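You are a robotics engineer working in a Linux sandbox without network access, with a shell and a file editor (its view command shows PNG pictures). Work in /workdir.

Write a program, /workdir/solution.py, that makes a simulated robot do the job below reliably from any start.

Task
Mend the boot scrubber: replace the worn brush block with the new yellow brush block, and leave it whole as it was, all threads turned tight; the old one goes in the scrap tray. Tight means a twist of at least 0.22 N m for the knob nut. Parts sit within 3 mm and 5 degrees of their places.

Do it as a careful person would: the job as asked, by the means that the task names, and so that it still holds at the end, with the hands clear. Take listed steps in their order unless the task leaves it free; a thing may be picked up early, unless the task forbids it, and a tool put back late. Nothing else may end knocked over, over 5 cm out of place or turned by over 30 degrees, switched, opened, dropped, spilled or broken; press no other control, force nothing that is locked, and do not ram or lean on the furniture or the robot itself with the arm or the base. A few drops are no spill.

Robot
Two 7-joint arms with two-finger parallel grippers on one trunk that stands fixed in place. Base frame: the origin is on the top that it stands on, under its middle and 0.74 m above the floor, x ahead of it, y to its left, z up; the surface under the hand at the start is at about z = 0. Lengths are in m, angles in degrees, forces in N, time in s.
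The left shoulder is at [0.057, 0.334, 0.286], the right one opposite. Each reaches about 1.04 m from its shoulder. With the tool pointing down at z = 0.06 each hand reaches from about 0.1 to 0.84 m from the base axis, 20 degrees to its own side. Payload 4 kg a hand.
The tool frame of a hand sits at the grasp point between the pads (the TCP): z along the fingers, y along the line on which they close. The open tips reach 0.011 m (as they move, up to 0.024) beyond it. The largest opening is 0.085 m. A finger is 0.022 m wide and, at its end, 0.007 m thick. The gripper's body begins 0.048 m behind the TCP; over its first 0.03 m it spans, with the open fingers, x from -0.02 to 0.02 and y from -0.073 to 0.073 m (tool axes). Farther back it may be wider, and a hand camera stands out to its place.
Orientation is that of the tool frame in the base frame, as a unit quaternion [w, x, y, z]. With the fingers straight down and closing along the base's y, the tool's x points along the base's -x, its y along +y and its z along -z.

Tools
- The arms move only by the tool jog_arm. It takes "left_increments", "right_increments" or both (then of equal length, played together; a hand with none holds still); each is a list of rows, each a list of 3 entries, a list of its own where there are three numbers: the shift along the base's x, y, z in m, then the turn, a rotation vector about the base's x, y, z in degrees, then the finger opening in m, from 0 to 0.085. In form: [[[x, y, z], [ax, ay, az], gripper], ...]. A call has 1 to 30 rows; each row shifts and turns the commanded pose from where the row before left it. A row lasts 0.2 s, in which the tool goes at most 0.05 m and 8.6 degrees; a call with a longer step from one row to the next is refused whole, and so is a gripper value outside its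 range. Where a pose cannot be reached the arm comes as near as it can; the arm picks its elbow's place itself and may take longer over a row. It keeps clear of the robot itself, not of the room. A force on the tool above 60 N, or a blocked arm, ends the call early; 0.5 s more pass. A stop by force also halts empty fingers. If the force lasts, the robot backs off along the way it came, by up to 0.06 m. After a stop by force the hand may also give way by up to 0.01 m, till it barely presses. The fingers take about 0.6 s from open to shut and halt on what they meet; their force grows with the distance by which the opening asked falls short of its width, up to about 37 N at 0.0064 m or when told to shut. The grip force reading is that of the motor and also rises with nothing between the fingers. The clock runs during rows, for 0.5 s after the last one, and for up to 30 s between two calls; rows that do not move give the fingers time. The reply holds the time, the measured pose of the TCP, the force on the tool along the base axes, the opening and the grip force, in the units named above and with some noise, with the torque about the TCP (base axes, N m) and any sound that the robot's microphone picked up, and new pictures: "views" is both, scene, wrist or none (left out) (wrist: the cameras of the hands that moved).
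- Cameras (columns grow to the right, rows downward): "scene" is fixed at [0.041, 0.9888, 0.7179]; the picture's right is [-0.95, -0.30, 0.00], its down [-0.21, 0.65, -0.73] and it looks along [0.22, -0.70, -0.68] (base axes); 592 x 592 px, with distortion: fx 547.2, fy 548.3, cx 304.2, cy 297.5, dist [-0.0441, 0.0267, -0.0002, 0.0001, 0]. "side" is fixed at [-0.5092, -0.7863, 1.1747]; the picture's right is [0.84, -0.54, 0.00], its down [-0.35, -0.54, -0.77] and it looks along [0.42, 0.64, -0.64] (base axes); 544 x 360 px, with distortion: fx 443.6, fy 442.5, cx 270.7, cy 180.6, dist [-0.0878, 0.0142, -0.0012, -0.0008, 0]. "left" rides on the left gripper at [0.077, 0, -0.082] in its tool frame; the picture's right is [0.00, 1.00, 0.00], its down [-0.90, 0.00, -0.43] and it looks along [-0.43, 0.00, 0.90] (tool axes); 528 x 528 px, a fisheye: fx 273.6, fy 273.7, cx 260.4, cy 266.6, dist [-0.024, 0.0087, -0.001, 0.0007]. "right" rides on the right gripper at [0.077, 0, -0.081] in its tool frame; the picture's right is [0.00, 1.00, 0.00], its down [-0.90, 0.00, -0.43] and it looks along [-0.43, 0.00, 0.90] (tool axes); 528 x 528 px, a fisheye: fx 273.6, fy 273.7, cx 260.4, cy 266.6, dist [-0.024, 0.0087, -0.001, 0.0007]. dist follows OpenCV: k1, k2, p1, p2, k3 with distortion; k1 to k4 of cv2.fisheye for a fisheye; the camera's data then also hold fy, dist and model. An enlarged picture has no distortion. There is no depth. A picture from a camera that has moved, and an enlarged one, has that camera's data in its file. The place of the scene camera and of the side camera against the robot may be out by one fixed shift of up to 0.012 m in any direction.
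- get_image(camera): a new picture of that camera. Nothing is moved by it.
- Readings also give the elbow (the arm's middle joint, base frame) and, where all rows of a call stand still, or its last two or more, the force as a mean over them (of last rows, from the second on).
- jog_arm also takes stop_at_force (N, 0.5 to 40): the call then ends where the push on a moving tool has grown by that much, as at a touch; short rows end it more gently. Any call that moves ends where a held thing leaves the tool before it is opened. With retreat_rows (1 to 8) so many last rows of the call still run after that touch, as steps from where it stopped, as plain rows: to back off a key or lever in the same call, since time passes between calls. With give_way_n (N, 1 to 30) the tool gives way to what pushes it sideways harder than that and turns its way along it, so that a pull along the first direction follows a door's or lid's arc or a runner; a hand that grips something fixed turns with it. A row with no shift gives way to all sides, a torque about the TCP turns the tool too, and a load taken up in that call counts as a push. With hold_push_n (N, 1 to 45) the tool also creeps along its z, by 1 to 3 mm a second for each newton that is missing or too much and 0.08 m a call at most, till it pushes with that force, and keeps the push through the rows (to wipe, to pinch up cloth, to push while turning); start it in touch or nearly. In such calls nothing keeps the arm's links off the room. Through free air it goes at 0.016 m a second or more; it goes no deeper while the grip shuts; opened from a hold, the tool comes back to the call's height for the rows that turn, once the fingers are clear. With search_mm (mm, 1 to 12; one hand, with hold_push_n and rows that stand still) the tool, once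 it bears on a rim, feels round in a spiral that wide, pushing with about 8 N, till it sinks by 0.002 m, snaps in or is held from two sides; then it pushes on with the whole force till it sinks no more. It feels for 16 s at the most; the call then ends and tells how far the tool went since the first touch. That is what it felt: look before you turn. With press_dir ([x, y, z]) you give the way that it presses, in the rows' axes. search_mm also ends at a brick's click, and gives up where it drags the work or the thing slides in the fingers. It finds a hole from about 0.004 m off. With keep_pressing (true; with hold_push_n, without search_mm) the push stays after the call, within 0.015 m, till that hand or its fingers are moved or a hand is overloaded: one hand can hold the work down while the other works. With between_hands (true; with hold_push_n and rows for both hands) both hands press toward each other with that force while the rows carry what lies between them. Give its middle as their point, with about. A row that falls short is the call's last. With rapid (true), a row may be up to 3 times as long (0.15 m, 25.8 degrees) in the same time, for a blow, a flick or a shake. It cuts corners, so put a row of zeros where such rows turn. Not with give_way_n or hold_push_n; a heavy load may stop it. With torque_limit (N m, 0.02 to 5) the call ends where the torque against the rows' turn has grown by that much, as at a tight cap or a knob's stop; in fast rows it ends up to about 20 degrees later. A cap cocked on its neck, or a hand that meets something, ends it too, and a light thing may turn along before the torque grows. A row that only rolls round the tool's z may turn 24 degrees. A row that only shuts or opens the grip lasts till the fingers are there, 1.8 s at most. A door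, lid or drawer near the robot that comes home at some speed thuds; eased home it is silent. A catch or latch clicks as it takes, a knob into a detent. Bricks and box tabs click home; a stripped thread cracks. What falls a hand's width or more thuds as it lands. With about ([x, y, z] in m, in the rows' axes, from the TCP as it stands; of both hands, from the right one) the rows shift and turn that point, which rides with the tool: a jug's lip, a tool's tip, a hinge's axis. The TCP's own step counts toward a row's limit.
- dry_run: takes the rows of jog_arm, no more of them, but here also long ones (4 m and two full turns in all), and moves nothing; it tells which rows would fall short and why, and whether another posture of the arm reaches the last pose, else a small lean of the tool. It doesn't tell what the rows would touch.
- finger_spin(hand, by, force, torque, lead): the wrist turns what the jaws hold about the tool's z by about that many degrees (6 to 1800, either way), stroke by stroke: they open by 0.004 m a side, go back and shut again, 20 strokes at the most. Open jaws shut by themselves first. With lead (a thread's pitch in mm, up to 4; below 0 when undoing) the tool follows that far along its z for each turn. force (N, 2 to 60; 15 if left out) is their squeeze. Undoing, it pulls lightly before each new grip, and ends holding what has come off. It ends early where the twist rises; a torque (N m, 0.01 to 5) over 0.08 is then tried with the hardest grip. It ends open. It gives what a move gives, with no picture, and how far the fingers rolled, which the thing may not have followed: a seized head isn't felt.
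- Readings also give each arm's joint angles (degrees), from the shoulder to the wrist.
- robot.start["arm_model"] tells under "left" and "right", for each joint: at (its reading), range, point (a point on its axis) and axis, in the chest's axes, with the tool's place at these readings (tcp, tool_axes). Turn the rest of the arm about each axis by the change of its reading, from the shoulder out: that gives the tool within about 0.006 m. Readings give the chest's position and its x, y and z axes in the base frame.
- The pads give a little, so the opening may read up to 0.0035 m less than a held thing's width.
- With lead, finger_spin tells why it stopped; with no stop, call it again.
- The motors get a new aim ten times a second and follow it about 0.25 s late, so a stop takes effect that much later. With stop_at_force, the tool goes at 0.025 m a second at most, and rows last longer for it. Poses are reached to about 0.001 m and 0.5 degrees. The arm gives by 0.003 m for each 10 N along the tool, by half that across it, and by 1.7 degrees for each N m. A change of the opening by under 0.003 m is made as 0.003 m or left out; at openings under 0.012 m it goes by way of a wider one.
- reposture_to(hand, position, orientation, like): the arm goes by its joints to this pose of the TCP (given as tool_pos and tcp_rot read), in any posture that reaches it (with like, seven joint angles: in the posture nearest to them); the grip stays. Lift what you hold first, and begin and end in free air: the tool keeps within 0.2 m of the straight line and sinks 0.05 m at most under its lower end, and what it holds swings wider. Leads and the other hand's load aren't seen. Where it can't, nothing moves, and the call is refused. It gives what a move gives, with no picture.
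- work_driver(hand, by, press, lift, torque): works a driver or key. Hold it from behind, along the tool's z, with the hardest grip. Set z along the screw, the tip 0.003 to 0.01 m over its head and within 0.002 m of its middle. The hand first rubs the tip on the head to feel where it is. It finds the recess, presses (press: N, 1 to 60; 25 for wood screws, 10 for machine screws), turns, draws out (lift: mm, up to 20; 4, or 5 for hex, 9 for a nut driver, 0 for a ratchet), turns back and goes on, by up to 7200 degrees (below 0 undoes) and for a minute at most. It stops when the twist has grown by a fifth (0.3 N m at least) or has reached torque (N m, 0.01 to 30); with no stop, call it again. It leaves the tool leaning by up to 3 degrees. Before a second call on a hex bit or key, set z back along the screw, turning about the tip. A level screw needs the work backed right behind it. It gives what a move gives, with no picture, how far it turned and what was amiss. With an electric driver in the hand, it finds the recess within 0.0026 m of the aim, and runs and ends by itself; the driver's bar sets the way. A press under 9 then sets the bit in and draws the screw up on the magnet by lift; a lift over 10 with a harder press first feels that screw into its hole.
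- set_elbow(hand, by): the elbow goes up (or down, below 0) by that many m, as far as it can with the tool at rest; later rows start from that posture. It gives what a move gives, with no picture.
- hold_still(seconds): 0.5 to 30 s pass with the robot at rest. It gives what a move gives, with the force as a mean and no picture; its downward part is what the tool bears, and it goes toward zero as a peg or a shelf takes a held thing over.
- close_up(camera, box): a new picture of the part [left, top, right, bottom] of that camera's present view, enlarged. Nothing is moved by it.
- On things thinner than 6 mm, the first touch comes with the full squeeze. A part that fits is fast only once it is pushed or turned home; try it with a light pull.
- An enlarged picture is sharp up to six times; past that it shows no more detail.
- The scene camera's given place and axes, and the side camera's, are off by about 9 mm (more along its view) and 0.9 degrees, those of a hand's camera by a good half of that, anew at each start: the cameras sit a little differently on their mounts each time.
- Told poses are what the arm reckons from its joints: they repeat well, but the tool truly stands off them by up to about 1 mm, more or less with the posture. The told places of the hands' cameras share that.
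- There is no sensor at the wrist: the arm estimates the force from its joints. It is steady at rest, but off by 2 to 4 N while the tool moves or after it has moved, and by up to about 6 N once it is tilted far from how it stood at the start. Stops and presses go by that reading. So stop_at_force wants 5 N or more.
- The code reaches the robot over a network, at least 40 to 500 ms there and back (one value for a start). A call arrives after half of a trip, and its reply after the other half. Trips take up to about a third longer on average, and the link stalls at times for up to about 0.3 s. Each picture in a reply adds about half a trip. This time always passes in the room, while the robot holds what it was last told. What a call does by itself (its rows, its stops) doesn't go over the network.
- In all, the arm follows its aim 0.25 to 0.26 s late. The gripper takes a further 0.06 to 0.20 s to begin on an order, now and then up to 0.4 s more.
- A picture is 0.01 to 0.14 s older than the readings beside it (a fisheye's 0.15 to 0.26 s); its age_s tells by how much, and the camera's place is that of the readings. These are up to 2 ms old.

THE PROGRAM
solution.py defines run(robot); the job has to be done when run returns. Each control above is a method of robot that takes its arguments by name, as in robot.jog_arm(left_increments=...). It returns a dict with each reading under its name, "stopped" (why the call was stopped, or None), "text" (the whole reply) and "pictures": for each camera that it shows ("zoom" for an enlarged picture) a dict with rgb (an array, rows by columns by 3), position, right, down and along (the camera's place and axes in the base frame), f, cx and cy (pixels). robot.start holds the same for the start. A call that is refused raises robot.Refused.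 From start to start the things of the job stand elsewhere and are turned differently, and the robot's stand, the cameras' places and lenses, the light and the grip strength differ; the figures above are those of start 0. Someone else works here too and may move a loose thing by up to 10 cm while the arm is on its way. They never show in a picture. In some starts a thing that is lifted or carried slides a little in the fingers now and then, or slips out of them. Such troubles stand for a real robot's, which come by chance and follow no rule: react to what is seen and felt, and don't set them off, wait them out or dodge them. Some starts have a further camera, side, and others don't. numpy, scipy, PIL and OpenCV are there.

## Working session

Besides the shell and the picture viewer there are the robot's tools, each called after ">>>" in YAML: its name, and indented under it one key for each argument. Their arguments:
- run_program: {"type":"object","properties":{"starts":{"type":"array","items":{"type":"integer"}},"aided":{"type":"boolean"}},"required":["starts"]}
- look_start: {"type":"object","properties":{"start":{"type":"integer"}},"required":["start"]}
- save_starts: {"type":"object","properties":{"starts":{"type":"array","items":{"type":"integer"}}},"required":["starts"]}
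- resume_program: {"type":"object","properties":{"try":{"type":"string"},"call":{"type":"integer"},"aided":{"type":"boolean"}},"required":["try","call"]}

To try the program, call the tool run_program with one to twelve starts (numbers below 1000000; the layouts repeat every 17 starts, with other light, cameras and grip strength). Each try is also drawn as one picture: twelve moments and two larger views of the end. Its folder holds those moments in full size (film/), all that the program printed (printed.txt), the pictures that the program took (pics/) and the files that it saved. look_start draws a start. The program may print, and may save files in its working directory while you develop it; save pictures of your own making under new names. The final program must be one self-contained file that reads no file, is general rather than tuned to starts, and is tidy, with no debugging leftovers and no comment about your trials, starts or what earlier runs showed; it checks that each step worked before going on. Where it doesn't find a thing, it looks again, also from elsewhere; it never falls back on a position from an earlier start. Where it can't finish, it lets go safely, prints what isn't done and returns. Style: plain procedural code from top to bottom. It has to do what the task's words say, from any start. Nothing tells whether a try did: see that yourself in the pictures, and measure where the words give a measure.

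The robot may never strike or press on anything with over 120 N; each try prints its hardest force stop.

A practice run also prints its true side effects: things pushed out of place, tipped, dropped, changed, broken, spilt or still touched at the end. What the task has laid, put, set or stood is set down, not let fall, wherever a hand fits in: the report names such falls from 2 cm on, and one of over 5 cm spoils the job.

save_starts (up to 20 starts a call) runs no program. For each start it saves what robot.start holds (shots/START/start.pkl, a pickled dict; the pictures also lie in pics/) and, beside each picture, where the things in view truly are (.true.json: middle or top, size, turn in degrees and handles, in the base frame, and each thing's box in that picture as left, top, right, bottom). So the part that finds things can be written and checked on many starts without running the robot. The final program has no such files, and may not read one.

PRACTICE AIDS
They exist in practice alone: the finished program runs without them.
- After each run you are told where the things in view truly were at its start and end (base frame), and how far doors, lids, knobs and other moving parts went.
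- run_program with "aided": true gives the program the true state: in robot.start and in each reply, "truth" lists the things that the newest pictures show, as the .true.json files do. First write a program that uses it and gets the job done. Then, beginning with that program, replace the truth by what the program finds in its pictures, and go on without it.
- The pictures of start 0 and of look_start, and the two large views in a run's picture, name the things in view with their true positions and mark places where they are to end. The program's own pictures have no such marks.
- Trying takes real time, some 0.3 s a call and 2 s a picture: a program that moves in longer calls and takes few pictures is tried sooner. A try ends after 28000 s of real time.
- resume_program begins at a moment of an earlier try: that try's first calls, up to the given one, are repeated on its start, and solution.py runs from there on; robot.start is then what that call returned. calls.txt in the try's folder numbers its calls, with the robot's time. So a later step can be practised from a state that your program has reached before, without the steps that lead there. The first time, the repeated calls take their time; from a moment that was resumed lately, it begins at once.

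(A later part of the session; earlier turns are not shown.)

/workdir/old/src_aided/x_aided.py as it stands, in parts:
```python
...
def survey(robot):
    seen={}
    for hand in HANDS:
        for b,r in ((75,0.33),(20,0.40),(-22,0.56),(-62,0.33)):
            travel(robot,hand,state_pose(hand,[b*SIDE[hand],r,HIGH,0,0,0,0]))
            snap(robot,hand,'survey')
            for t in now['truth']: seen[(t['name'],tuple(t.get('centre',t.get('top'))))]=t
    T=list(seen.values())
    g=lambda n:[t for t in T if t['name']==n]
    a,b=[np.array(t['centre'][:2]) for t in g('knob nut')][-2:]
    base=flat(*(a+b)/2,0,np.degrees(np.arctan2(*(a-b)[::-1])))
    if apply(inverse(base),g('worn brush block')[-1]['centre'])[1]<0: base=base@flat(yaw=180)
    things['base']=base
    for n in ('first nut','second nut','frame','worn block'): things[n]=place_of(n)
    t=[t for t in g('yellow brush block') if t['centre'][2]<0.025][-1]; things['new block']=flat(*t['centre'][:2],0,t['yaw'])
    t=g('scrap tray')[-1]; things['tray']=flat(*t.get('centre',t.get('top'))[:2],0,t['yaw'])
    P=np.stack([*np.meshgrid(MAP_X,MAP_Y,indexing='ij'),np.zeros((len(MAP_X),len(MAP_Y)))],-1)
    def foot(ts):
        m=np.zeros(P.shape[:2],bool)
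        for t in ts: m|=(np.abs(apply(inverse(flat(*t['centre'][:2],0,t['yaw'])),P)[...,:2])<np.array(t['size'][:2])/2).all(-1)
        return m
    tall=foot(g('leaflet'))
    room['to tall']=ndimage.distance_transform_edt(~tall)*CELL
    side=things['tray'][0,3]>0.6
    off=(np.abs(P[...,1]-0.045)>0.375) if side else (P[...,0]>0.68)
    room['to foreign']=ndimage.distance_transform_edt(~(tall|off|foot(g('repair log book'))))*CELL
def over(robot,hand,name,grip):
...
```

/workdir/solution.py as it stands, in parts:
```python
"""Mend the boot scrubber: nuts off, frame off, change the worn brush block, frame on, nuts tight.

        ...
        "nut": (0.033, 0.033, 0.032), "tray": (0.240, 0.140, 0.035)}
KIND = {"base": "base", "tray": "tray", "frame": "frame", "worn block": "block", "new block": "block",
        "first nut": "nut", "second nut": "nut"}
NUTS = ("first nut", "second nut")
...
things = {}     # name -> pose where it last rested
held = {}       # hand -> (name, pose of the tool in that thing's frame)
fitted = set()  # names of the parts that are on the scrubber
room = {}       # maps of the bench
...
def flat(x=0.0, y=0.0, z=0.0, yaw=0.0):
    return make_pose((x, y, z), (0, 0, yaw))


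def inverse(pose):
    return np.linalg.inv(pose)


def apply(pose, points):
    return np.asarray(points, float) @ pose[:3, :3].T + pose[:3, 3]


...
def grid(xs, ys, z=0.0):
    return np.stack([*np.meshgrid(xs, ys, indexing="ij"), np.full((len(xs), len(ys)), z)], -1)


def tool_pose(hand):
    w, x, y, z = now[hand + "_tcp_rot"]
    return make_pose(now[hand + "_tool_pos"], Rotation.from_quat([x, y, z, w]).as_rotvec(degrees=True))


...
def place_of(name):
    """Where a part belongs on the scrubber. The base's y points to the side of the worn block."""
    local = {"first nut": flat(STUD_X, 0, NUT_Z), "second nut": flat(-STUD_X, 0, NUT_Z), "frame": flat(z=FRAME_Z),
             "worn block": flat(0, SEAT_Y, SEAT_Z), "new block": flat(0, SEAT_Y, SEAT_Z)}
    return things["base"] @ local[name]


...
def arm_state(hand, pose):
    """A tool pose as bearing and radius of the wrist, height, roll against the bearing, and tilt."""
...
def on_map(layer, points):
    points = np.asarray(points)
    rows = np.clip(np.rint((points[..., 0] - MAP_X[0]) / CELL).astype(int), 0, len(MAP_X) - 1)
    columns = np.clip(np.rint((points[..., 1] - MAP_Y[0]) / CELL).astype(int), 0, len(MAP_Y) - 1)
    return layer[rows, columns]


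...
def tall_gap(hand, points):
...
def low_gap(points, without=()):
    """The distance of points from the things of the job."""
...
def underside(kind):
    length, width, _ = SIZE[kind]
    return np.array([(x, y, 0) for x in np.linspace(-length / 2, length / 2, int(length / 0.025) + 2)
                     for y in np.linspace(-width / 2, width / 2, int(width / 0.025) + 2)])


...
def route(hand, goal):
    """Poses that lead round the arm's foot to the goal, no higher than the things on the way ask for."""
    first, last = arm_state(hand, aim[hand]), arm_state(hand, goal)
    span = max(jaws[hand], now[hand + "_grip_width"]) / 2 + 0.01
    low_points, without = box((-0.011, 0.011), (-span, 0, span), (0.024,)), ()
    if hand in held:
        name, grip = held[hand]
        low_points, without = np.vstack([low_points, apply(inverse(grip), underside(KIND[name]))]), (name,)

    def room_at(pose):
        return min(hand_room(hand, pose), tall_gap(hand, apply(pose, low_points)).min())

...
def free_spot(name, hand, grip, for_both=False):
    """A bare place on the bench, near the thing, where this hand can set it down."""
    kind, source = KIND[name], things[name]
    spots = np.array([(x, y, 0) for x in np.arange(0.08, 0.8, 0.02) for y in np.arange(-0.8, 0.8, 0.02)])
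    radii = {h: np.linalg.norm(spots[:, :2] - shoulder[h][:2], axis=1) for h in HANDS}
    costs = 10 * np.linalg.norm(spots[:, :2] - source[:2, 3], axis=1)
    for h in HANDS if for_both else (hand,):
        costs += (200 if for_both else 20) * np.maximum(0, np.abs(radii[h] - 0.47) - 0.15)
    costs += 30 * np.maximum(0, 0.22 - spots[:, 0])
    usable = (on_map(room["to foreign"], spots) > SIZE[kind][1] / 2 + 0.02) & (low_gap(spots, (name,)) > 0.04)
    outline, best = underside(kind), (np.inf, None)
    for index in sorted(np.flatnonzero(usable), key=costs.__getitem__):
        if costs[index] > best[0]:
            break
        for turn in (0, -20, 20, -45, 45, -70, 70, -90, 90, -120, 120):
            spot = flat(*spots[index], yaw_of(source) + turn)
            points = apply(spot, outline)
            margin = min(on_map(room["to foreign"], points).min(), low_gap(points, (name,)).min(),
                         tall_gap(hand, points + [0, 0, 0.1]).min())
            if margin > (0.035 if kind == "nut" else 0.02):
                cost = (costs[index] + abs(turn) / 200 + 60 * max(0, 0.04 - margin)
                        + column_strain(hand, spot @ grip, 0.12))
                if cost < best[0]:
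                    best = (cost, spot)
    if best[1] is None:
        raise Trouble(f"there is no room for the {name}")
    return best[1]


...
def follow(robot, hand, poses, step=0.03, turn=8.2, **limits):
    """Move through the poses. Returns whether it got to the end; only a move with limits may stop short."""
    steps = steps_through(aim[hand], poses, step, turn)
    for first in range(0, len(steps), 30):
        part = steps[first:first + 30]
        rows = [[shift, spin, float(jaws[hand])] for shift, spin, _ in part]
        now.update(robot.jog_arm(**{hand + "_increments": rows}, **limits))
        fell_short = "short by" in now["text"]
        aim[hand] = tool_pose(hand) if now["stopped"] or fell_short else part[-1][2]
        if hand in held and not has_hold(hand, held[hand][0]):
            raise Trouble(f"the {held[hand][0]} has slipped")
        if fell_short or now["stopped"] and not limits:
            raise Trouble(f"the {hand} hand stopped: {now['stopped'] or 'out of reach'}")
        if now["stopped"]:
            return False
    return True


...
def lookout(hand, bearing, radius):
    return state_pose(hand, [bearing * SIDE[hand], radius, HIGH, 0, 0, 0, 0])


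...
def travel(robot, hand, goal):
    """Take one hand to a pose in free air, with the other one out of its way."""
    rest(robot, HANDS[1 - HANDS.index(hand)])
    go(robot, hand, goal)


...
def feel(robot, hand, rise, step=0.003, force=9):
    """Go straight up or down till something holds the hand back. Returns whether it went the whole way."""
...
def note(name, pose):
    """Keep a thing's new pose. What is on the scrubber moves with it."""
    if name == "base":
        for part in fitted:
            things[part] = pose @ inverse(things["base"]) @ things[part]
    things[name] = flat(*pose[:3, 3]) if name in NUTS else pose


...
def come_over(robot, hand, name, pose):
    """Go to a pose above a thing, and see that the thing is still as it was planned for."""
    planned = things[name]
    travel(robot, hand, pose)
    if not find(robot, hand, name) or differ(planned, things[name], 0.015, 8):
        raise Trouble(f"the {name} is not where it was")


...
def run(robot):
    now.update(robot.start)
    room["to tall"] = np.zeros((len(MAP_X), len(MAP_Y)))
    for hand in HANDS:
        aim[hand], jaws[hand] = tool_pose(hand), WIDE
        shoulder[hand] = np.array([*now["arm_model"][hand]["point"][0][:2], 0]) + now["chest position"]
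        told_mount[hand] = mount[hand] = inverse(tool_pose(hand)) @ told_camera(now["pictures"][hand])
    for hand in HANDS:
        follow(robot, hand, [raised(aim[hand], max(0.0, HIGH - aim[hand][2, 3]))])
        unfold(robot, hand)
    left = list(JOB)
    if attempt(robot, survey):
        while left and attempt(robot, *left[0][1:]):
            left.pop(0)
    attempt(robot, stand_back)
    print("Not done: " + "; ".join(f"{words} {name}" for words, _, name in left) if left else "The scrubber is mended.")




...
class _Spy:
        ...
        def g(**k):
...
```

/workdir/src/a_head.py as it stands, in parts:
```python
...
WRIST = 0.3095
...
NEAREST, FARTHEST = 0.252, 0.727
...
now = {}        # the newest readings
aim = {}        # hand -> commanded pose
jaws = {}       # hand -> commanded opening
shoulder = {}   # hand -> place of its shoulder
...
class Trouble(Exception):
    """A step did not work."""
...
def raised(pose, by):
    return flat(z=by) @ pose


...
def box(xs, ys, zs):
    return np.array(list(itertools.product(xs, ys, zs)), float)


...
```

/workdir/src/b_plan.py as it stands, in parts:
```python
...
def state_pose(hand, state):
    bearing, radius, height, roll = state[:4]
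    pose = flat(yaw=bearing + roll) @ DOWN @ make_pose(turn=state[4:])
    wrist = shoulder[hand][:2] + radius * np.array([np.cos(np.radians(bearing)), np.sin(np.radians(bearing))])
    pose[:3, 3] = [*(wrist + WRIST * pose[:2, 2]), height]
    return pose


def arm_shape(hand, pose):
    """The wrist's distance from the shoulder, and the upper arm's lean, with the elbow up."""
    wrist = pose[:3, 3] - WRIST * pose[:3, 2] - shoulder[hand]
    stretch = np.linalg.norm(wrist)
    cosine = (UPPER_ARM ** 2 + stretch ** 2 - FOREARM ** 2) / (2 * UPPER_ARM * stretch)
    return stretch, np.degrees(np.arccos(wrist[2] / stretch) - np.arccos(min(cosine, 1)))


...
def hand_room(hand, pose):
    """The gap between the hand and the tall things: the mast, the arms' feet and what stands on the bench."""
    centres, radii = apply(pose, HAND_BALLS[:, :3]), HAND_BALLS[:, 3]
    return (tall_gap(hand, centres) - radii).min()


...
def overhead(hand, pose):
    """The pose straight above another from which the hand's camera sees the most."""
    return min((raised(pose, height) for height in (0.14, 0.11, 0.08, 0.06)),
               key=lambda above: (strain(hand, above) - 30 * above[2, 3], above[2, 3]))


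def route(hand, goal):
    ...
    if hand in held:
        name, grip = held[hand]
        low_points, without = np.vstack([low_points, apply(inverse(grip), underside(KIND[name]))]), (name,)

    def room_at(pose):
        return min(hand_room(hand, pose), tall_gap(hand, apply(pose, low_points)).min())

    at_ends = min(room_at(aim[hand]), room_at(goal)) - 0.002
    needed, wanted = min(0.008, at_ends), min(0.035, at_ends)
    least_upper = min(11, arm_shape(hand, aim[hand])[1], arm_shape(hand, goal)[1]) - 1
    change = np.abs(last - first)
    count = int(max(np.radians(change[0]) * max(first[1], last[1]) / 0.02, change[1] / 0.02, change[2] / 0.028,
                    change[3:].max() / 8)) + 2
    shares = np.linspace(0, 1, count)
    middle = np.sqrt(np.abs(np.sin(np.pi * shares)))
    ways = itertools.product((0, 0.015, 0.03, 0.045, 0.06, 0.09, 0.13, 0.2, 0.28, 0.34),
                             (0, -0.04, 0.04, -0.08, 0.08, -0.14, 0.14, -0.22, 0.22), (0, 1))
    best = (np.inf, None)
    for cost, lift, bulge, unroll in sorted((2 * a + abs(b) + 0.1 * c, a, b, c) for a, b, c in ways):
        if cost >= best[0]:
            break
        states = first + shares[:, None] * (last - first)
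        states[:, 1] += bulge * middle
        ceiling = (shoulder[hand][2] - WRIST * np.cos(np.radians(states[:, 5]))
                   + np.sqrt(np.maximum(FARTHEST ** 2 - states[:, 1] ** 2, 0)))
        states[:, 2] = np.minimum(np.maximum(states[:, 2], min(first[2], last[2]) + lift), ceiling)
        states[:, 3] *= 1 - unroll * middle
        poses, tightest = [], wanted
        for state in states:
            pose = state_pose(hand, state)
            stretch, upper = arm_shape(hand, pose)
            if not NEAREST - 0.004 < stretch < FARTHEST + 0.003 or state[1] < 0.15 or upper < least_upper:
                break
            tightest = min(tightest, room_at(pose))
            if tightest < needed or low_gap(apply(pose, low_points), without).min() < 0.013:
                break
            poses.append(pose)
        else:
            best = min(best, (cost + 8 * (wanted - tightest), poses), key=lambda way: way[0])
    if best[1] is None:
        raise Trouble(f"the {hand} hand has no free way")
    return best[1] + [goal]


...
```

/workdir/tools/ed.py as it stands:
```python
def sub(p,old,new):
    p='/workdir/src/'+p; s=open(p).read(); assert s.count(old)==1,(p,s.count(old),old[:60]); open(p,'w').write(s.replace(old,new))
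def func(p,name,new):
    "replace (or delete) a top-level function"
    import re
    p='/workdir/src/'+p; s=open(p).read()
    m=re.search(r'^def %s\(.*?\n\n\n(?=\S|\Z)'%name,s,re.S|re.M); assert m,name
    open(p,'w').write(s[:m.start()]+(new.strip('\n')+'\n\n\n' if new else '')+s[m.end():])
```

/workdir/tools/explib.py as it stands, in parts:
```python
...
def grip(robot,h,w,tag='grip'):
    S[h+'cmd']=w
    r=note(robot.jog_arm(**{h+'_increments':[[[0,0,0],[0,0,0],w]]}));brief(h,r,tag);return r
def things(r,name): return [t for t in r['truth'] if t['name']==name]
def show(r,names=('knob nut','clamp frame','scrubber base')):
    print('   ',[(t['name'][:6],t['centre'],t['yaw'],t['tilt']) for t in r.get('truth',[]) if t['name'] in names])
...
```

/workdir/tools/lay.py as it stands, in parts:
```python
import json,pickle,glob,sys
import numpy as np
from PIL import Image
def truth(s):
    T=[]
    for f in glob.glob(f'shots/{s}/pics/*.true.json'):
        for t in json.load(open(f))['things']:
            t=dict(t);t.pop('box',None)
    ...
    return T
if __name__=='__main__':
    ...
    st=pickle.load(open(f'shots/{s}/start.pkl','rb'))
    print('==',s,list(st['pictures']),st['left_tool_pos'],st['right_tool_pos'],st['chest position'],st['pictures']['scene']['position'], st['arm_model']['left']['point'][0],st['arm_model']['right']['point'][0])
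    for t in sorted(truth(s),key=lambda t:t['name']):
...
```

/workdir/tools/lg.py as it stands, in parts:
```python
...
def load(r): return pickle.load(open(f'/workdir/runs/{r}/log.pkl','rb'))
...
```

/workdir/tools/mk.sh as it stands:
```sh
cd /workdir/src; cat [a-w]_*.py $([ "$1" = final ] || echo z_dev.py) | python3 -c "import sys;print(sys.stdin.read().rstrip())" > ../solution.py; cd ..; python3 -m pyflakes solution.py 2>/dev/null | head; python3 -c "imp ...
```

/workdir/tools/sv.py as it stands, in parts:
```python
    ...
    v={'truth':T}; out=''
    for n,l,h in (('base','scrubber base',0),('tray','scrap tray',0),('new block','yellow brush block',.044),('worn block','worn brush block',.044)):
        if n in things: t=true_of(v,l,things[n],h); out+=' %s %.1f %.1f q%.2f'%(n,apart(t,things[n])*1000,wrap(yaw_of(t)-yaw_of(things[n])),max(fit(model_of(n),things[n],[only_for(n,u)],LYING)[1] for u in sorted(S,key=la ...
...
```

```bash
cd /workdir && cat > tools/mock.py <<'E'
# kinematic mock: plans only; args: layouts (n or n:seed to shift the loose things)
import sys,pickle,time,importlib,io,contextlib
sys.path[:0]=['.','tools']
import numpy as np
from lay import truth
from scipy import ndimage
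from scipy.spatial.transform import Rotation as Rot
import solution as S
class Ref(Exception): pass
class M:
    Refused=Ref
    def __init__(s,n):
        s.start=pickle.load(open(f'shots/{n}/start.pkl','rb')); s.T={}; s.t=0;s.w={'left':.085,'right':.085};s.top=0
        for h in S.HANDS:
            q=s.start[h+'_tcp_rot'];T=np.eye(4);T[:3,:3]=Rot.from_quat(q[1:]+q[:1]).as_matrix();T[:3,3]=s.start[h+'_tool_pos'];s.T[h]=T
    def rep(s,stopped=None):
        r={'stopped':stopped,'text':'','time_s':round(s.t)}
        for h,T in s.T.items():
            q=Rot.from_matrix(T[:3,:3]).as_quat();r[h+'_tool_pos']=T[:3,3].tolist();r[h+'_tcp_rot']=[q[3],*q[:3]];r[h+'_grip_width']=max(s.w[h],0.03);r[h+'_torque']=[0,0,0.7]
        return r
    def jog_arm(s,**k):
        for h in S.HANDS:
            for a,b,w in k.get(h+'_increments',[]):
                assert np.linalg.norm(a)<=0.05 and (np.linalg.norm(b)<=8.6 or np.linalg.norm(np.cross(b,s.T[h][:3,2]))<0.5 and np.linalg.norm(b)<24),(a,b)
                s.T[h][:3,3]+=a;s.T[h][:3,:3]=Rot.from_rotvec(b,degrees=True).as_matrix()@s.T[h][:3,:3];s.t+=.2;s.w[h]=w
                if h in S.held: s.top=max(s.top,(s.T[h]@S.inverse(S.held[h][1]))[2,3])
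        s.t+=.8
        return s.rep()
    def reposture_to(s,hand,position,orientation,like):
        s.T[hand][:3,3]=position;s.T[hand][:3,:3]=Rot.from_quat(orientation[1:]+orientation[:1]).as_matrix();return s.rep()
def patch(n,seed):
    T=truth(n); g=lambda n:[t for t in T if t['name']==n]; flat,things=S.flat,S.things; rng=np.random.default_rng(seed)
    def survey(robot):
        for hand in S.HANDS:
            for place in S.LOOKOUTS: S.travel(robot,hand,S.lookout(hand,*place))
        a,b=[np.array(t['centre'][:2]) for t in g('knob nut')][-2:]
        base=flat(*(a+b)/2,0,np.degrees(np.arctan2(*(a-b)[::-1])))
        if S.apply(S.inverse(base),g('worn brush block')[-1]['centre'])[1]<0: base=base@flat(yaw=180)
        things['base']=base
        for k in ('first nut','second nut','frame','worn block'): S.note(k,S.place_of(k)); S.fitted.add(k)
        t=[t for t in g('yellow brush block') if t['centre'][2]<0.025][-1]; things['new block']=flat(*t['centre'][:2],0,t['yaw'])
        t=g('scrap tray')[-1]; things['tray']=flat(*t.get('centre',t.get('top'))[:2],0,t['yaw'])
        P=S.grid(S.MAP_X,S.MAP_Y)
        def foot(ts):
            m=np.zeros(P.shape[:2],bool)
            for t in ts: m|=(np.abs(S.apply(S.inverse(flat(*t['centre'][:2],0,t['yaw'])),P)[...,:2])<np.array(t['size'][:2])/2).all(-1)
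            return m
        tall=foot(g('leaflet')); S.room['to tall']=ndimage.distance_transform_edt(~tall)*S.CELL
        off=(np.abs(P[...,1]-0.045)>0.375) if things['tray'][0,3]>0.6 else (P[...,0]>0.68)
        S.room['to foreign']=ndimage.distance_transform_edt(~(tall|off|foot(g('repair log book'))))*S.CELL
    moved=set()
    def find(robot,hand,name,*a):
        if seed and name not in S.fitted and name not in moved and name!='base' and name!='worn block' and rng.random()<0.6:
            moved.add(name)
            for _ in range(50):
                a=rng.uniform(0,7); d=rng.uniform(.04,.1); p=flat(d*np.cos(a),d*np.sin(a))@things[name]@flat(yaw=rng.uniform(-25,25)); pts=S.apply(p,S.underside(S.KIND[name]))
                if min(S.low_gap(pts,(name,)).min(),S.on_map(S.room['to foreign'],pts).min(),S.tall_gap(hand,pts).min())>0.012 and p[0,3]>0.05: S.note(name,p); print('MV',name[:5],p[:2,3].round(2)); break
        return True
    S.survey=survey; S.find=find; S.track=S.see_load=S.has_hold=lambda *a,**k:True
    S.look=lambda r,h:{'tool':S.tool_pose(h),'hand':h}
    import traceback
    S.comes_off=lambda *a:any(f.name=='unscrew' for f in traceback.extract_stack())
    def td(robot,hand,z): S.feel(robot,hand,z-(S.tool_pose(hand)@S.inverse(S.held[hand][1]))[2,3]); return 0
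    S.touch_down=td
    rr=S.reach_round
    def reach(robot,hand,name,grip):
        st=S.arm_state(hand,things[name]@grip)
        if 'nut' not in name or abs(st[5])>1: print(name[:5],hand[0],'r%.2f l%d a%d'%(st[1],round(st[5]),grip[0,3]*1000))
        rr(robot,hand,name,grip)
    S.reach_round=reach
    sec=S.sector; seen=set()
    def sector(name):
        r=sec(name)
        if name not in seen: seen.add(name); print('S',r[0][0],r[1],round(r[3]-r[2]))
        return r
    S.sector=sector
for a in sys.argv[1:]:
    n,seed=map(int,(a+':0').split(':')[:2])
    importlib.reload(S);t=time.time();o=io.StringIO();patch(n,seed);m=M(n)
    try:
        with contextlib.redirect_stdout(o): getattr(S,'_run',S.run)(m)
    except Exception as e:
        import traceback;o.write(traceback.format_exc()[-500:].replace('\n  ','\n'))
    print('==',a,'cpu%d t%d top%.2f'%(time.time()-t,m.t,m.top),'|'.join(' '.join(l.split()) for l in o.getvalue().split('\n') if 'not where it was' not in l).replace('The scrubber is mended.','OK'),flush=True)
E
(python3 tools/mock.py 0 1 2 3 4 5 6 7 8 > /tmp/m1 & python3 tools/mock.py 9 10 11 12 13 14 15 16 > /tmp/m2; wait; cat /tmp/m1 /tmp/m2 | cut -c1-520)
```

```text
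== 0 cpu19 t335 top0.09 S r 0 210|S l 0 210|frame r r0.58 l0 a0|worn l r0.25 l-15 a-2|At 336 s: the left hand has no free way.|worn l r0.25 l-15 a-2|At 336 s: the left hand has no free way.|worn l r0.25 l-15 a-2|At 336 s: the left hand has no free way.|worn l r0.25 l-15 a-2|At 336 s: the left hand has no free way.|worn l r0.25 l-15 a-2|At 336 s: the left hand has no free way.|worn l r0.25 l-15 a-2|At 336 s: the left hand has no free way.|Not done: scrap the worn block; fit the new block; fit the frame; screw on the
== 1 cpu16 t1361 top0.11 S l 0 210|S l 0 210|frame l r0.40 l0 a0|worn l r0.34 l8 a-1|new b r r0.44 l8 a-1|frame l r0.50 l0 a0|At 711 s: the first nut does not get tight.|At 838 s: the first nut does not get tight.|At 965 s: the first nut does not get tight.|At 1092 s: the first nut does not get tight.|At 1219 s: the first nut does not get tight.|At 1346 s: the first nut does not get tight.|Not done: screw on the first nut; tighten the second nut; tighten the first nut; check the second nut|
== 2 cpu11 t1332 top0.11 S l 0 210|S r 0 210|frame r r0.69 l0 a0|worn l r0.27 l-22 a4|new b r r0.31 l0 a0|frame r r0.52 l0 a0|At 731 s: the first nut does not get tight.|At 849 s: the first nut does not get tight.|At 967 s: the first nut does not get tight.|At 1084 s: the first nut does not get tight.|At 1202 s: the first nut does not get tight.|At 1320 s: the first nut does not get tight.|Not done: screw on the first nut; tighten the second nut; tighten the first nut; check the second nut|
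== 3 cpu14 t706 top0.11 S l 0 210|S r 0 210|frame r r0.62 l0 a0|worn l r0.26 l-30 a-25|new b r r0.30 l0 a0|frame r r0.47 l0 a0|At 552 s: the left hand has no free way.|At 580 s: the left hand has no free way.|At 608 s: the left hand has no free way.|At 635 s: the left hand has no free way.|At 663 s: the left hand has no free way.|At 691 s: the left hand has no free way.|Not done: screw on the first nut; tighten the second nut; tighten the first nut; check the second nut|
== 4 cpu21 t1419 top0.11 S r 0 210|S l 0 210|frame r r0.34 l0 a0|worn r r0.31 l8 a-1|At 311 s: the right hand has no free way.|worn r r0.31 l8 a-1|new b r r0.31 l0 a0|frame r r0.45 l0 a0|At 768 s: the first nut does not get tight.|At 896 s: the first nut does not get tight.|At 1023 s: the first nut does not get tight.|At 1150 s: the first nut does not get tight.|At 1277 s: the first nut does not get tight.|At 1404 s: the first nut does not get tight.|Not done: screw on the first nut; tighten the second nut; tighten
== 5 cpu13 t1370 top0.11 S l 0 210|S l 0 210|frame l r0.47 l0 a0|worn l r0.41 l8 a-1|new b r r0.46 l0 a0|frame l r0.32 l0 a0|At 716 s: the first nut does not get tight.|At 844 s: the first nut does not get tight.|At 972 s: the first nut does not get tight.|At 1100 s: the first nut does not get tight.|At 1228 s: the first nut does not get tight.|At 1355 s: the first nut does not get tight.|Not done: screw on the first nut; tighten the second nut; tighten the first nut; check the second nut|
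== 6 cpu39 t1501 top0.11 S r 0 210|S l 0 210|frame l r0.32 l0 a0|worn r r0.33 l8 a-1|new b r r0.32 l0 a-20|At 348 s: the right hand has no free way.|new b r r0.32 l0 a-20|frame r r0.42 l0 a0|At 789 s: the first nut does not get tight.|At 927 s: the first nut does not get tight.|At 1065 s: the first nut does not get tight.|At 1204 s: the first nut does not get tight.|At 1342 s: the first nut does not get tight.|At 1481 s: the first nut does not get tight.|Not done: screw on the first nut; tighten the second nut; tig
== 7 cpu32 t857 top0.31 S l 0 210|S l 0 165|At 163 s: the left hand has no free way.|frame l r0.44 l0 a0|worn r r0.26 l0 a0|new b r r0.25 l-8 a1|At 371 s: the right hand has no free way.|new b r r0.25 l-8 a1|frame l r0.42 l0 a0|At 592 s: the left hand has no free way.|At 855 s: the first nut does not get tight.|At 857 s: the left hand has no free way.|At 857 s: the left hand has no free way.|At 857 s: the left hand has no free way.|At 857 s: the left hand has no free way.|At 857 s: the left hand has no free way.|At
== 8 cpu33 t1430 top0.11 S r 0 195|S l 0 210|frame l r0.41 l0 a0|worn r r0.27 l0 a0|new b l r0.71 l-22 a-4|frame l r0.40 l0 a0|At 775 s: the first nut does not get tight.|At 902 s: the first nut does not get tight.|At 1030 s: the first nut does not get tight.|At 1158 s: the first nut does not get tight.|At 1285 s: the first nut does not get tight.|At 1413 s: the first nut does not get tight.|Not done: screw on the first nut; tighten the second nut; tighten the first nut; check the second nut|
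== 9 cpu25 t1428 top0.11 S l 0 210|S r 0 210|frame l r0.36 l0 a0|worn l r0.33 l8 a-1|new b r r0.46 l0 a0|frame l r0.54 l0 a0|At 823 s: the first nut does not get tight.|At 941 s: the first nut does not get tight.|At 1060 s: the first nut does not get tight.|At 1178 s: the first nut does not get tight.|At 1296 s: the first nut does not get tight.|At 1414 s: the first nut does not get tight.|Not done: screw on the first nut; tighten the second nut; tighten the first nut; check the second nut|
== 10 cpu29 t1445 top0.31 S r 0 210|S l 0 210|frame l r0.45 l0 a0|worn r r0.26 l0 a0|new b r r0.25 l-8 a-1|At 344 s: the right hand has no free way.|new b l r0.70 l8 a1|frame l r0.41 l0 a0|At 791 s: the first nut does not get tight.|At 919 s: the first nut does not get tight.|At 1047 s: the first nut does not get tight.|At 1175 s: the first nut does not get tight.|At 1302 s: the first nut does not get tight.|At 1430 s: the first nut does not get tight.|Not done: screw on the first nut; tighten the second nut; tight
== 11 cpu17 t407 top0.09 S l -22 120|first l r0.30 l-22 a4|S r 0 210|frame r r0.68 l0 a0|worn l r0.28 l-30 a-5|At 408 s: the left hand has no free way.|worn l r0.28 l-30 a-5|At 408 s: the left hand has no free way.|worn l r0.28 l-30 a-5|At 408 s: the left hand has no free way.|worn l r0.28 l-30 a-5|At 408 s: the left hand has no free way.|worn l r0.28 l-30 a-5|At 408 s: the left hand has no free way.|worn l r0.28 l-30 a-5|At 408 s: the left hand has no free way.|Not done: scrap the worn block; fit the new block; fi
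== 12 cpu24 t1362 top0.11 S r 0 195|S l 0 210|frame l r0.43 l0 a0|worn l r0.41 l8 a-1|new b l r0.41 l0 a0|frame l r0.60 l0 a0|At 708 s: the first nut does not get tight.|At 836 s: the first nut does not get tight.|At 963 s: the first nut does not get tight.|At 1090 s: the first nut does not get tight.|At 1217 s: the first nut does not get tight.|At 1344 s: the first nut does not get tight.|Not done: screw on the first nut; tighten the second nut; tighten the first nut; check the second nut|
== 13 cpu20 t1382 top0.11 S l 0 210|S r 0 210|frame r r0.61 l0 a0|worn l r0.33 l8 a-1|new b l r0.49 l-15 a40|frame l r0.48 l0 a0|At 428 s: the left hand has no free way.|At 786 s: the first nut does not get tight.|At 903 s: the first nut does not get tight.|At 1019 s: the first nut does not get tight.|At 1136 s: the first nut does not get tight.|At 1253 s: the first nut does not get tight.|At 1369 s: the first nut does not get tight.|Not done: screw on the first nut; tighten the second nut; tighten the first nut; c
== 14 cpu18 t281 top0.09 S r 0 210|S r 0 210|frame r r0.48 l0 a0|worn l r0.26 l-8 a-1|At 281 s: the left hand has no free way.|worn l r0.26 l-8 a-1|At 281 s: the left hand has no free way.|worn l r0.26 l-8 a-1|At 281 s: the left hand has no free way.|worn l r0.26 l-8 a-1|At 281 s: the left hand has no free way.|worn l r0.26 l-8 a-1|At 281 s: the left hand has no free way.|worn l r0.26 l-8 a-1|At 281 s: the left hand has no free way.|Not done: scrap the worn block; fit the new block; fit the frame; screw on the seco
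== 15 cpu16 t422 top0.09 S r 15 75|first r r0.67 l15 a0|S r 0 210|frame r r0.63 l0 a0|worn l r0.26 l-30 a-5|At 422 s: the left hand has no free way.|worn l r0.26 l-30 a-5|At 422 s: the left hand has no free way.|worn l r0.26 l-30 a-5|At 422 s: the left hand has no free way.|worn l r0.26 l-30 a-5|At 422 s: the left hand has no free way.|worn l r0.26 l-30 a-5|At 422 s: the left hand has no free way.|worn l r0.26 l-30 a-5|At 422 s: the left hand has no free way.|Not done: scrap the worn block; fit the new block; fit t
== 16 cpu35 t1402 top0.11 S r 0 210|S l 0 210|frame l r0.39 l0 a0|worn r r0.31 l0 a0|new b l r0.65 l0 a0|frame l r0.39 l0 a0|At 764 s: the first nut does not get tight.|At 888 s: the first nut does not get tight.|At 1012 s: the first nut does not get tight.|At 1136 s: the first nut does not get tight.|At 1260 s: the first nut does not get tight.|At 1384 s: the first nut does not get tight.|Not done: screw on the first nut; tighten the second nut; tighten the first nut; check the second nut|
```

```bash
cd /workdir && python3 - <<'E'
exec(open('/workdir/tools/ed.py').read())
B='b_plan.py'
sub(B,'''    needed, wanted = min(0.008, at_ends), min(0.035, at_ends)
    least_upper = min(11, arm_shape(hand, aim[hand])[1], arm_shape(hand, goal)[1]) - 1
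''','''    least_room, least_upper = min(0.004, at_ends), min(4, arm_shape(hand, aim[hand])[1] - 1)
''')
sub(B,'''        poses, tightest = [], wanted
''','''        poses, tightness = [], []
''')
sub(B,'''            tightest = min(tightest, room_at(pose))
            if tightest < needed or low_gap(apply(pose, low_points), without).min() < 0.013:
                break
            poses.append(pose)
        else:
            best = min(best, (cost + 8 * (wanted - tightest), poses), key=lambda way: way[0])
''','''            gap = room_at(pose)
            if gap < least_room or low_gap(apply(pose, low_points), without).min() < 0.013:
                break
            poses.append(pose)
            tightness.append(10 * max(0, min(0.035, at_ends) - gap) + 0.015 * max(0, 11 - upper))
        else:
            best = min(best, (cost + (max(tightness) + np.mean(tightness)) / 2, poses), key=lambda way: way[0])
''')
E
sed -i "s/        return s.rep()$/        return s.rep('torque' if k.get('torque_limit')==0.35 else None)/; s/for a,b,w in k.get(h+'_increments',\[\]):/for a,b,w in k.get(h+'_increments',[])[:4 if k.get('torque_limit')==0.35 else 30]:/" tools/mock.py; grep -n "s.rep(" tools/mock.py | cut -c1-60; bash tools/mk.sh
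(python3 tools/mock.py 0 1 2 3 4 5 6 7 8 > /tmp/m1 & python3 tools/mock.py 9 10 11 12 13 14 15 16 > /tmp/m2; wait; cat /tmp/m1 /tmp/m2 | cut -c1-300)
```

```text
28:        return s.rep('torque' if k.get('torque_limit')==0
30:        s.T[hand][:3,3]=position;s.T[hand][:3,:3]=Rot.fro
1266 solution.py
== 0 cpu28 t875 top0.11 S r 0 210|S l 0 210|frame r r0.58 l0 a0|worn l r0.25 l-15 a-2|new b r r0.29 l0 a0|frame r r0.43 l0 a0|OK|
== 1 cpu13 t712 top0.11 S l 0 210|S l 0 210|frame l r0.40 l0 a0|worn l r0.34 l8 a-1|new b r r0.44 l8 a-1|frame l r0.50 l0 a0|OK|
== 2 cpu11 t776 top0.11 S l 0 210|S r 0 210|frame r r0.69 l0 a0|worn l r0.27 l-22 a4|new b r r0.31 l0 a0|frame r r0.52 l0 a0|OK|
== 3 cpu12 t786 top0.11 S l 0 210|S r 0 210|frame r r0.62 l0 a0|worn l r0.26 l-30 a-25|new b r r0.30 l0 a0|frame r r0.47 l0 a0|OK|
== 4 cpu17 t816 top0.11 S r 0 210|S l 0 210|frame r r0.34 l0 a0|worn r r0.31 l8 a-1|new b r r0.31 l0 a0|frame r r0.45 l0 a0|OK|
== 5 cpu10 t707 top0.11 S l 0 210|S l 0 210|frame l r0.47 l0 a0|worn l r0.41 l8 a-1|new b r r0.46 l0 a0|frame l r0.32 l0 a0|OK|
== 6 cpu19 t839 top0.11 S r 0 210|S l 0 210|frame l r0.32 l0 a0|worn r r0.33 l8 a-1|new b r r0.32 l0 a-20|frame r r0.42 l0 a0|OK|
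== 7 cpu18 t777 top0.11 S l 0 210|S l 0 165|frame l r0.44 l0 a0|worn r r0.26 l0 a0|new b r r0.25 l-8 a1|At 353 s: the right hand has no free way.|new b r r0.25 l-8 a1|frame l r0.42 l0 a0|OK|
== 8 cpu30 t846 top0.11 S r 0 195|S l 0 210|frame l r0.41 l0 a0|worn r r0.27 l0 a0|new b l r0.71 l-22 a-4|frame l r0.40 l0 a0|OK|
== 9 cpu31 t905 top0.11 S l 0 210|S r 0 210|frame l r0.36 l0 a0|worn l r0.33 l8 a-1|new b r r0.46 l0 a0|frame l r0.54 l0 a0|OK|
== 10 cpu43 t860 top0.11 S r 0 210|S l 0 210|frame l r0.45 l0 a0|worn r r0.26 l0 a0|new b r r0.25 l-8 a-1|At 341 s: the right hand has no free way.|new b l r0.70 l8 a1|frame l r0.41 l0 a0|OK|
== 11 cpu19 t1048 top0.30 S l -22 120|first l r0.30 l-22 a4|S r 0 210|frame r r0.68 l0 a0|worn l r0.28 l-30 a-5|At 425 s: the left hand has no free way.|worn l r0.61 l0 a0|new b l r0.50 l-22 a-42|frame r r0.43 l0 a0|first l r0.33 l-15 a-1|first l r0.30 l-22 a4|first l r0.30 l-22 a4|OK|
== 12 cpu15 t757 top0.11 S r 0 195|S l 0 210|frame l r0.43 l0 a0|worn l r0.41 l8 a-1|new b l r0.41 l0 a0|frame l r0.60 l0 a0|OK|
== 13 cpu28 t843 top0.11 S l 0 210|S r 0 210|frame r r0.61 l0 a0|worn l r0.33 l8 a-1|new b l r0.49 l-15 a40|frame l r0.48 l0 a0|OK|
== 14 cpu19 t281 top0.09 S r 0 210|S r 0 210|frame r r0.48 l0 a0|worn l r0.26 l-8 a-1|At 281 s: the left hand has no free way.|worn l r0.26 l-8 a-1|At 281 s: the left hand has no free way.|worn l r0.26 l-8 a-1|At 281 s: the left hand has no free way.|worn l r0.26 l-8 a-1|At 281 s: the left hand has 
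== 15 cpu15 t1026 top0.30 S r 15 75|first r r0.67 l15 a0|S r 0 210|frame r r0.63 l0 a0|worn l r0.26 l-30 a-5|At 442 s: the left hand has no free way.|worn l r0.46 l0 a0|new b r r0.37 l0 a0|frame r r0.47 l0 a0|first r r0.42 l8 a0|first r r0.67 l15 a0|first r r0.67 l15 a0|OK|
== 16 cpu21 t828 top0.11 S r 0 210|S l 0 210|frame l r0.39 l0 a0|worn r r0.31 l0 a0|new b l r0.65 l0 a0|frame l r0.39 l0 a0|OK|
```

```bash
cd /workdir && cat > /tmp/dbg.py <<'E'
import sys
src=open('/workdir/tools/mock.py').read().replace("    S.sector=sector\n","""    S.sector=sector
    ro=S.route
    def route(hand,goal):
        try: return ro(hand,goal)
        except S.Trouble:
            for p in (S.aim[hand],goal):
                sys.stderr.write(str(S.arm_state(hand,p).round(2))+' '+str([(h,*np.round(S.arm_shape(hand,S.raised(p,h)),3).tolist(),round(float(S.hand_room(hand,S.raised(p,h))),3)) for h in(0,.03,.06)])+str(list(S.held))+'\\n')
            raise SystemError
    S.route=route
""")
import numpy; numpy.set_printoptions(suppress=True)
exec(src)
E
python3 /tmp/dbg.py 7 11 14 15 2>&1 | grep -v '^==' | cut -c1-250
```

```text
[75.37  0.59  0.17 14.63  0.    0.   -0.  ] [(0, 0.625, 45.063, 0.043), (0.03, 0.635, 43.704, 0.043), (0.06, 0.646, 42.661, 0.043)][]
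[-20.03   0.25   0.17   3.03  -0.    -8.    -0.  ] [(0, 0.313, 5.279, 0.088), (0.03, 0.332, 1.548, 0.088), (0.06, 0.352, -1.522, 0.092)][]
[-37.71   0.28   0.06 -28.91   0.02 -30.01  -0.  ] [(0, 0.285, 33.78, 0.076), (0.03, 0.291, 27.942, 0.076), (0.06, 0.299, 22.432, 0.076)]['left']
[ 62.23   0.54   0.09  27.73   0.02 -30.01  -0.  ] [(0, 0.542, 46.811, 0.118), (0.03, 0.547, 44.125, 0.118), (0.06, 0.554, 41.653, 0.118)]['left']
[70.    0.41  0.37 -0.   -0.   -0.   -0.  ] [(0, 0.568, 13.19, 0.313), (0.03, 0.589, 13.174, 0.327), (0.06, 0.611, 13.573, 0.343)][]
[-65.94   0.26   0.17 -31.36   0.    -8.     0.  ] [(0, 0.327, 5.877, 0.117), (0.03, 0.345, 2.399, 0.117), (0.06, 0.366, -0.466, 0.121)][]
[-56.81   0.26   0.06 -31.79   0.01 -29.95  -0.  ] [(0, 0.26, 33.13, 0.053), (0.03, 0.266, 26.66, 0.053), (0.06, 0.276, 20.568, 0.053)]['left']
[ 72.47   0.5    0.09  17.52   0.01 -29.95  -0.  ] [(0, 0.504, 43.065, 0.24), (0.03, 0.509, 40.126, 0.24), (0.06, 0.516, 37.407, 0.24)]['left']
```

```bash
cd /workdir && python3 - <<'E'
exec(open('/workdir/tools/ed.py').read())
B='b_plan.py'
sub(B,'- 30 * above[2, 3]','- 10 * above[2, 3]')
func(B,'route','''
def detours(hand, goal):
    """Ways to a goal as rows of arm states, each with its cost: higher, nearer in or farther out, or rolled."""
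    first, last = arm_state(hand, aim[hand]), arm_state(hand, goal)
    change = np.abs(last - first)
    count = max(np.radians(change[0]) * max(first[1], last[1]) / 0.02, change[1:3].max() / 0.025, change[3:].max() / 8)
    shares = np.linspace(0, 1, int(count) + 2)
    middle = np.sqrt(np.abs(np.sin(np.pi * shares)))
    direct, ways = first + shares[:, None] * (last - first), []
    for lift, radius, roll in itertools.product((0, 0.015, 0.03, 0.045, 0.06, 0.09, 0.13, 0.2, 0.28, 0.34),
                                                (direct[:, 1], 0.26, 0.29, 0.32, 0.35, 0.39, 0.44, 0.5, 0.58, 0.68),
                                                (direct[:, 3], 0, -70, 70)):
        states = direct.copy()
        states[:, 1] += (radius - direct[:, 1]) * middle
        states[:, 3] += (roll - direct[:, 3]) * middle
        ceiling = (shoulder[hand][2] - WRIST * np.cos(np.radians(states[:, 5]))
                   + np.sqrt(np.maximum(FARTHEST ** 2 - states[:, 1] ** 2, 0)))
        states[:, 2] = np.minimum(np.maximum(states[:, 2], min(first[2], last[2]) + lift), ceiling)
        ways.append((2 * lift + np.abs(states - direct).max(0)[[1, 3]] @ [0.5, 0.002], states))
    return sorted(ways, key=lambda way: way[0])


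def route(hand, goal):
    """Poses that lead round the arm's foot to the goal, no higher than the things on the way ask for."""
    span = max(jaws[hand], now[hand + "_grip_width"]) / 2 + 0.01
    low_points, without = box((-0.011, 0.011), (-span, 0, span), (0.024,)), ()
    if hand in held:
        name, grip = held[hand]
        low_points, without = np.vstack([low_points, apply(inverse(grip), underside(KIND[name]))]), (name,)

    def room_at(pose):
        return min(hand_room(hand, pose), tall_gap(hand, apply(pose, low_points)).min())

    wanted = min(0.037, room_at(aim[hand]), room_at(goal)) - 0.002
    least_upper, best = min(4, arm_shape(hand, aim[hand])[1] - 1), (np.inf, None)
    for cost, states in detours(hand, goal):
        poses, tightest = [], 0
        for state in states:
            pose = state_pose(hand, state)
            (stretch, upper), gap = arm_shape(hand, pose), room_at(pose)
            tightest = max(tightest, 8 * (wanted - gap), 0.015 * (11 - upper))
            if (cost + tightest >= best[0] or not NEAREST - 0.004 < stretch < FARTHEST + 0.003 or upper < least_upper
                    or gap < min(0.004, wanted) or low_gap(apply(pose, low_points), without).min() < 0.013):
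                break
            poses.append(pose)
        else:
            best = (cost + tightest, poses)
    if best[1] is None:
        raise Trouble(f"the {hand} hand has no free way")
    return best[1] + [goal]
''')
E
bash tools/mk.sh
(python3 tools/mock.py 0 1 2 3 4 5 6 7 8 > /tmp/m1 & python3 tools/mock.py 9 10 11 12 13 14 15 16 > /tmp/m2; wait; cat /tmp/m1 /tmp/m2 | sed -E 's/\|(frame|worn|new b|first|S) [^|]*//g' | cut -c1-200)
```

```text
1268 solution.py
== 0 cpu45 t874 top0.11 S r 0 210|OK|
== 1 cpu22 t709 top0.11 S l 0 210|OK|
== 2 cpu17 t774 top0.11 S l 0 210|OK|
== 3 cpu18 t786 top0.11 S l 0 210|OK|
== 4 cpu22 t818 top0.11 S r 0 210|OK|
== 5 cpu16 t709 top0.11 S l 0 210|OK|
== 6 cpu23 t831 top0.11 S r 0 210|OK|
== 7 cpu50 t319 top0.31 S l 0 210|At 319 s: the right hand has no free way.|At 319 s: the right hand has no free way.|At 319 s: the right hand has no free way.|At 319 s: the right hand has no free way
== 8 cpu25 t840 top0.11 S r 0 195|OK|
== 9 cpu55 t900 top0.11 S l 0 210|OK|
== 10 cpu51 t840 top0.31 S r 0 210|OK|
== 11 cpu21 t994 top0.11 S l -22 120|OK|
== 12 cpu27 t756 top0.11 S r 0 195|OK|
== 13 cpu45 t841 top0.11 S l 0 210|OK|
== 14 cpu50 t282 top0.09 S r 0 210|At 283 s: the left hand has no free way.|At 283 s: the left hand has no free way.|At 283 s: the left hand has no free way.|At 283 s: the left hand has no free way.|A
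== 15 cpu15 t972 top0.11 S r 15 75|OK|
== 16 cpu25 t820 top0.11 S r 0 210|OK|
```

```bash
cd /workdir && sed -i 's/        try: return ro(hand,goal)/        try:\n            r=ro(hand,goal)\n            if hand in S.held and max(p[2,3] for p in r)>0.25: raise S.Trouble\n            return r/' /tmp/dbg.py; python3 /tmp/dbg.py 7 10 14 2>&1 | cut -c1-250; python3 tools/lay.py 7 10 14 2>&1 | tail -3; sed -n 1,30p tools/lay.py
```

```text
[-72.62   0.44   0.1  -28.48   0.     0.    -0.  ] [(0, 0.457, 32.716, 0.082), (0.03, 0.466, 29.747, 0.094), (0.06, 0.477, 27.063, 0.112)]['left']
[  1.38   0.42   0.08 -57.48  -0.     0.    -0.  ] [(0, 0.432, 33.269, 0.092), (0.03, 0.44, 29.938, 0.092), (0.06, 0.45, 26.889, 0.092)]['left']
== 7 cpu9 t293 top0.09 S l 0 210|S l 0 165|frame l r0.44 l0 a0|bot, name))|~~~~~~~~~^^^^^^^^^^^^^^^^^^^^^^^^^^^^^^^^^^^^^^^^^^^^^^^^^^^^^^^^^^^^^^^^^^^^^^^^^^^^^^^^^^^^^^^|File "/workdir/solution.py", line 984, in set_aside|travel(robot, hand, raised
[-70.17   0.45   0.1  -12.73  -0.    -0.     0.  ] [(0, 0.47, 33.984, 0.111), (0.03, 0.479, 31.116, 0.121), (0.06, 0.489, 28.523, 0.135)]['left']
[  9.92   0.41   0.08 -72.82  -0.     0.    -0.  ] [(0, 0.419, 32.023, 0.075), (0.03, 0.427, 28.567, 0.075), (0.06, 0.437, 25.406, 0.075)]['left']
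== 10 cpu11 t282 top0.09 S r 0 210|S l 0 210|frame l r0.45 l0 a0|bot, name))|~~~~~~~~~^^^^^^^^^^^^^^^^^^^^^^^^^^^^^^^^^^^^^^^^^^^^^^^^^^^^^^^^^^^^^^^^^^^^^^^^^^^^^^^^^^^^^^^|File "/workdir/solution.py", line 984, in set_aside|travel(robot, hand, rais
[70.    0.41  0.37 -0.   -0.   -0.   -0.  ] [(0, 0.568, 13.19, 0.313), (0.03, 0.589, 13.174, 0.327), (0.06, 0.611, 13.573, 0.343)][]
[-65.94   0.26   0.11 -31.36   0.    -8.     0.  ] [(0, 0.295, 14.744, 0.089), (0.03, 0.31, 9.992, 0.109), (0.06, 0.327, 5.877, 0.117)][]
== 14 cpu10 t282 top0.09 S r 0 210|S r 0 210|frame r r0.48 l0 a0|worn l r0.26 l-8 a-1|, in reach_round|come_over(robot, hand, name, overhead(hand, things[name] @ grip))|~~~~~~~~~^^^^^^^^^^^^^^^^^^^^^^^^^^^^^^^^^^^^^^^^^^^^^^^^^^^^^^^^|File "/workdir/
   worn brush block [0.173, 0.134, 0.029] [0.18, 0.05, 0.044] -97.0 [0.007, 0.051]
   yellow brush block [0.25, 0.124, 0.029] [0.18, 0.05, 0.044] -97.0 [0.007, 0.051]
   yellow brush block [0.169, -0.142, 0.022] [0.18, 0.05, 0.044] 40.0 [0.0, 0.044]
import json,pickle,glob,sys
import numpy as np
from PIL import Image
def truth(s):
    T=[]
    for f in glob.glob(f'shots/{s}/pics/*.true.json'):
        for t in json.load(open(f))['things']:
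            t=dict(t);t.pop('box',None)
            if t not in T: T.append(t)
    return T
if __name__=='__main__':
  for s in map(int,sys.argv[1:]):
    st=pickle.load(open(f'shots/{s}/start.pkl','rb'))
    print('==',s,list(st['pictures']),st['left_tool_pos'],st['right_tool_pos'],st['chest position'],st['pictures']['scene']['position'], st['arm_model']['left']['point'][0],st['arm_model']['right']['point'][0])
    for t in sorted(truth(s),key=lambda t:t['name']):
        if 'centre' in t: print('  ',t['name'],t['centre'],t['size'],t['yaw'],t['foot_top_z'])
```

```bash
cd /workdir && python3 - <<'E'
exec(open('/workdir/tools/ed.py').read())
B='b_plan.py'
func(B,'detours','''
def detours(hand, goal):
    """Ways to a goal, the shortest first: straight, or by a swing at another radius, height or roll."""
    first, last = arm_state(hand, aim[hand]), arm_state(hand, goal)
    low, high = sorted((first[2], last[2]))
    scale, ways = [np.radians(max(first[1], last[1])), 1, 1, 0.003, 0.003, 0.003, 0.003], []
    for lift, ramp, *swing_at in itertools.product((0, 0.015, 0.03, 0.045, 0.06, 0.09, 0.16, 0.28, 0.34), (0.3, 0),
                                                   (np.nan, 0.27, 0.3, 0.33, 0.37, 0.42, 0.5, 0.6),
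                                                   (np.nan, low, high), (np.nan, 0, -80, 80)):
        corners = first + np.outer([0, ramp, 1 - ramp, 1], last - first)
        corners[1:3, 1:4] = np.where(np.isnan(swing_at), corners[1:3, 1:4], swing_at)
        corners[:, 2] = np.maximum(corners[:, 2], low + lift)
        lengths = np.linalg.norm(np.diff(corners, axis=0) * scale, axis=1)
        ways.append((lengths.sum() / 2 + 3 * lift, corners, lengths))
    for cost, corners, lengths in sorted(ways, key=lambda way: way[0]):
        states = np.vstack([corners[:1]] + [np.linspace(start, end, int(length / 0.024) + 2)[1:]
                                            for start, end, length in zip(corners, corners[1:], lengths)])
        ceiling = (shoulder[hand][2] - WRIST * np.cos(np.radians(states[:, 5]))
                   + np.sqrt(np.maximum(FARTHEST ** 2 - states[:, 1] ** 2, 0)))
        states[:, 2] = np.minimum(states[:, 2], ceiling)
        yield cost, states
''')
sub(B,'''        poses, tightest = [], 0
        for state in states:
''','''        if cost >= best[0]:
            break
        tightest = 0
        for state in np.vstack([states[start::7] for start in (0, 4, 2, 6, 1, 3, 5)]):
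''')
sub(B,'''            poses.append(pose)
        else:
            best = (cost + tightest, poses)
''','''        else:
            best = (cost + tightest, states)
''')
sub(B,'return best[1] + [goal]','return [state_pose(hand, state) for state in best[1]] + [goal]')
E
bash tools/mk.sh
(python3 tools/mock.py 0 1 2 3 4 5 6 7 8 > /tmp/m1 & python3 tools/mock.py 9 10 11 12 13 14 15 16 > /tmp/m2; wait; cat /tmp/m1 /tmp/m2 | sed -E 's/\|(frame|worn|new b|first|S) [^|]*//g' | cut -c1-200)
```

```text
1270 solution.py
== 0 cpu26 t850 top0.11 S r 0 210|OK|
== 1 cpu15 t694 top0.11 S l 0 210|OK|
== 2 cpu14 t762 top0.11 S l 0 210|OK|
== 3 cpu16 t765 top0.11 S l 0 210|OK|
== 4 cpu14 t794 top0.11 S r 0 210|OK|
== 5 cpu13 t695 top0.11 S l 0 210|OK|
== 6 cpu16 t797 top0.11 S r 0 210|OK|
== 7 cpu22 t757 top0.11 S l 0 210|OK|
== 8 cpu25 t867 top0.11 S r 0 195|At 375 s: the left hand has no free way.|OK|
== 9 cpu17 t856 top0.11 S l 0 210|OK|
== 10 cpu26 t813 top0.11 S r 0 210|OK|
== 11 cpu19 t973 top0.11 S l -22 120|OK|
== 12 cpu19 t743 top0.11 S r 0 195|OK|
== 13 cpu18 t803 top0.11 S l 0 210|OK|
== 14 cpu47 t585 top0.09 S r 0 210|At 299 s: the left hand has no free way.|At 355 s: the left hand has no free way.|At 406 s: the left hand has no free way.|At 457 s: the left hand has no free way.|A
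== 15 cpu22 t1006 top0.30 S r 15 75|At 435 s: the left hand has no free way.|OK|
== 16 cpu17 t801 top0.11 S r 0 210|OK|
```

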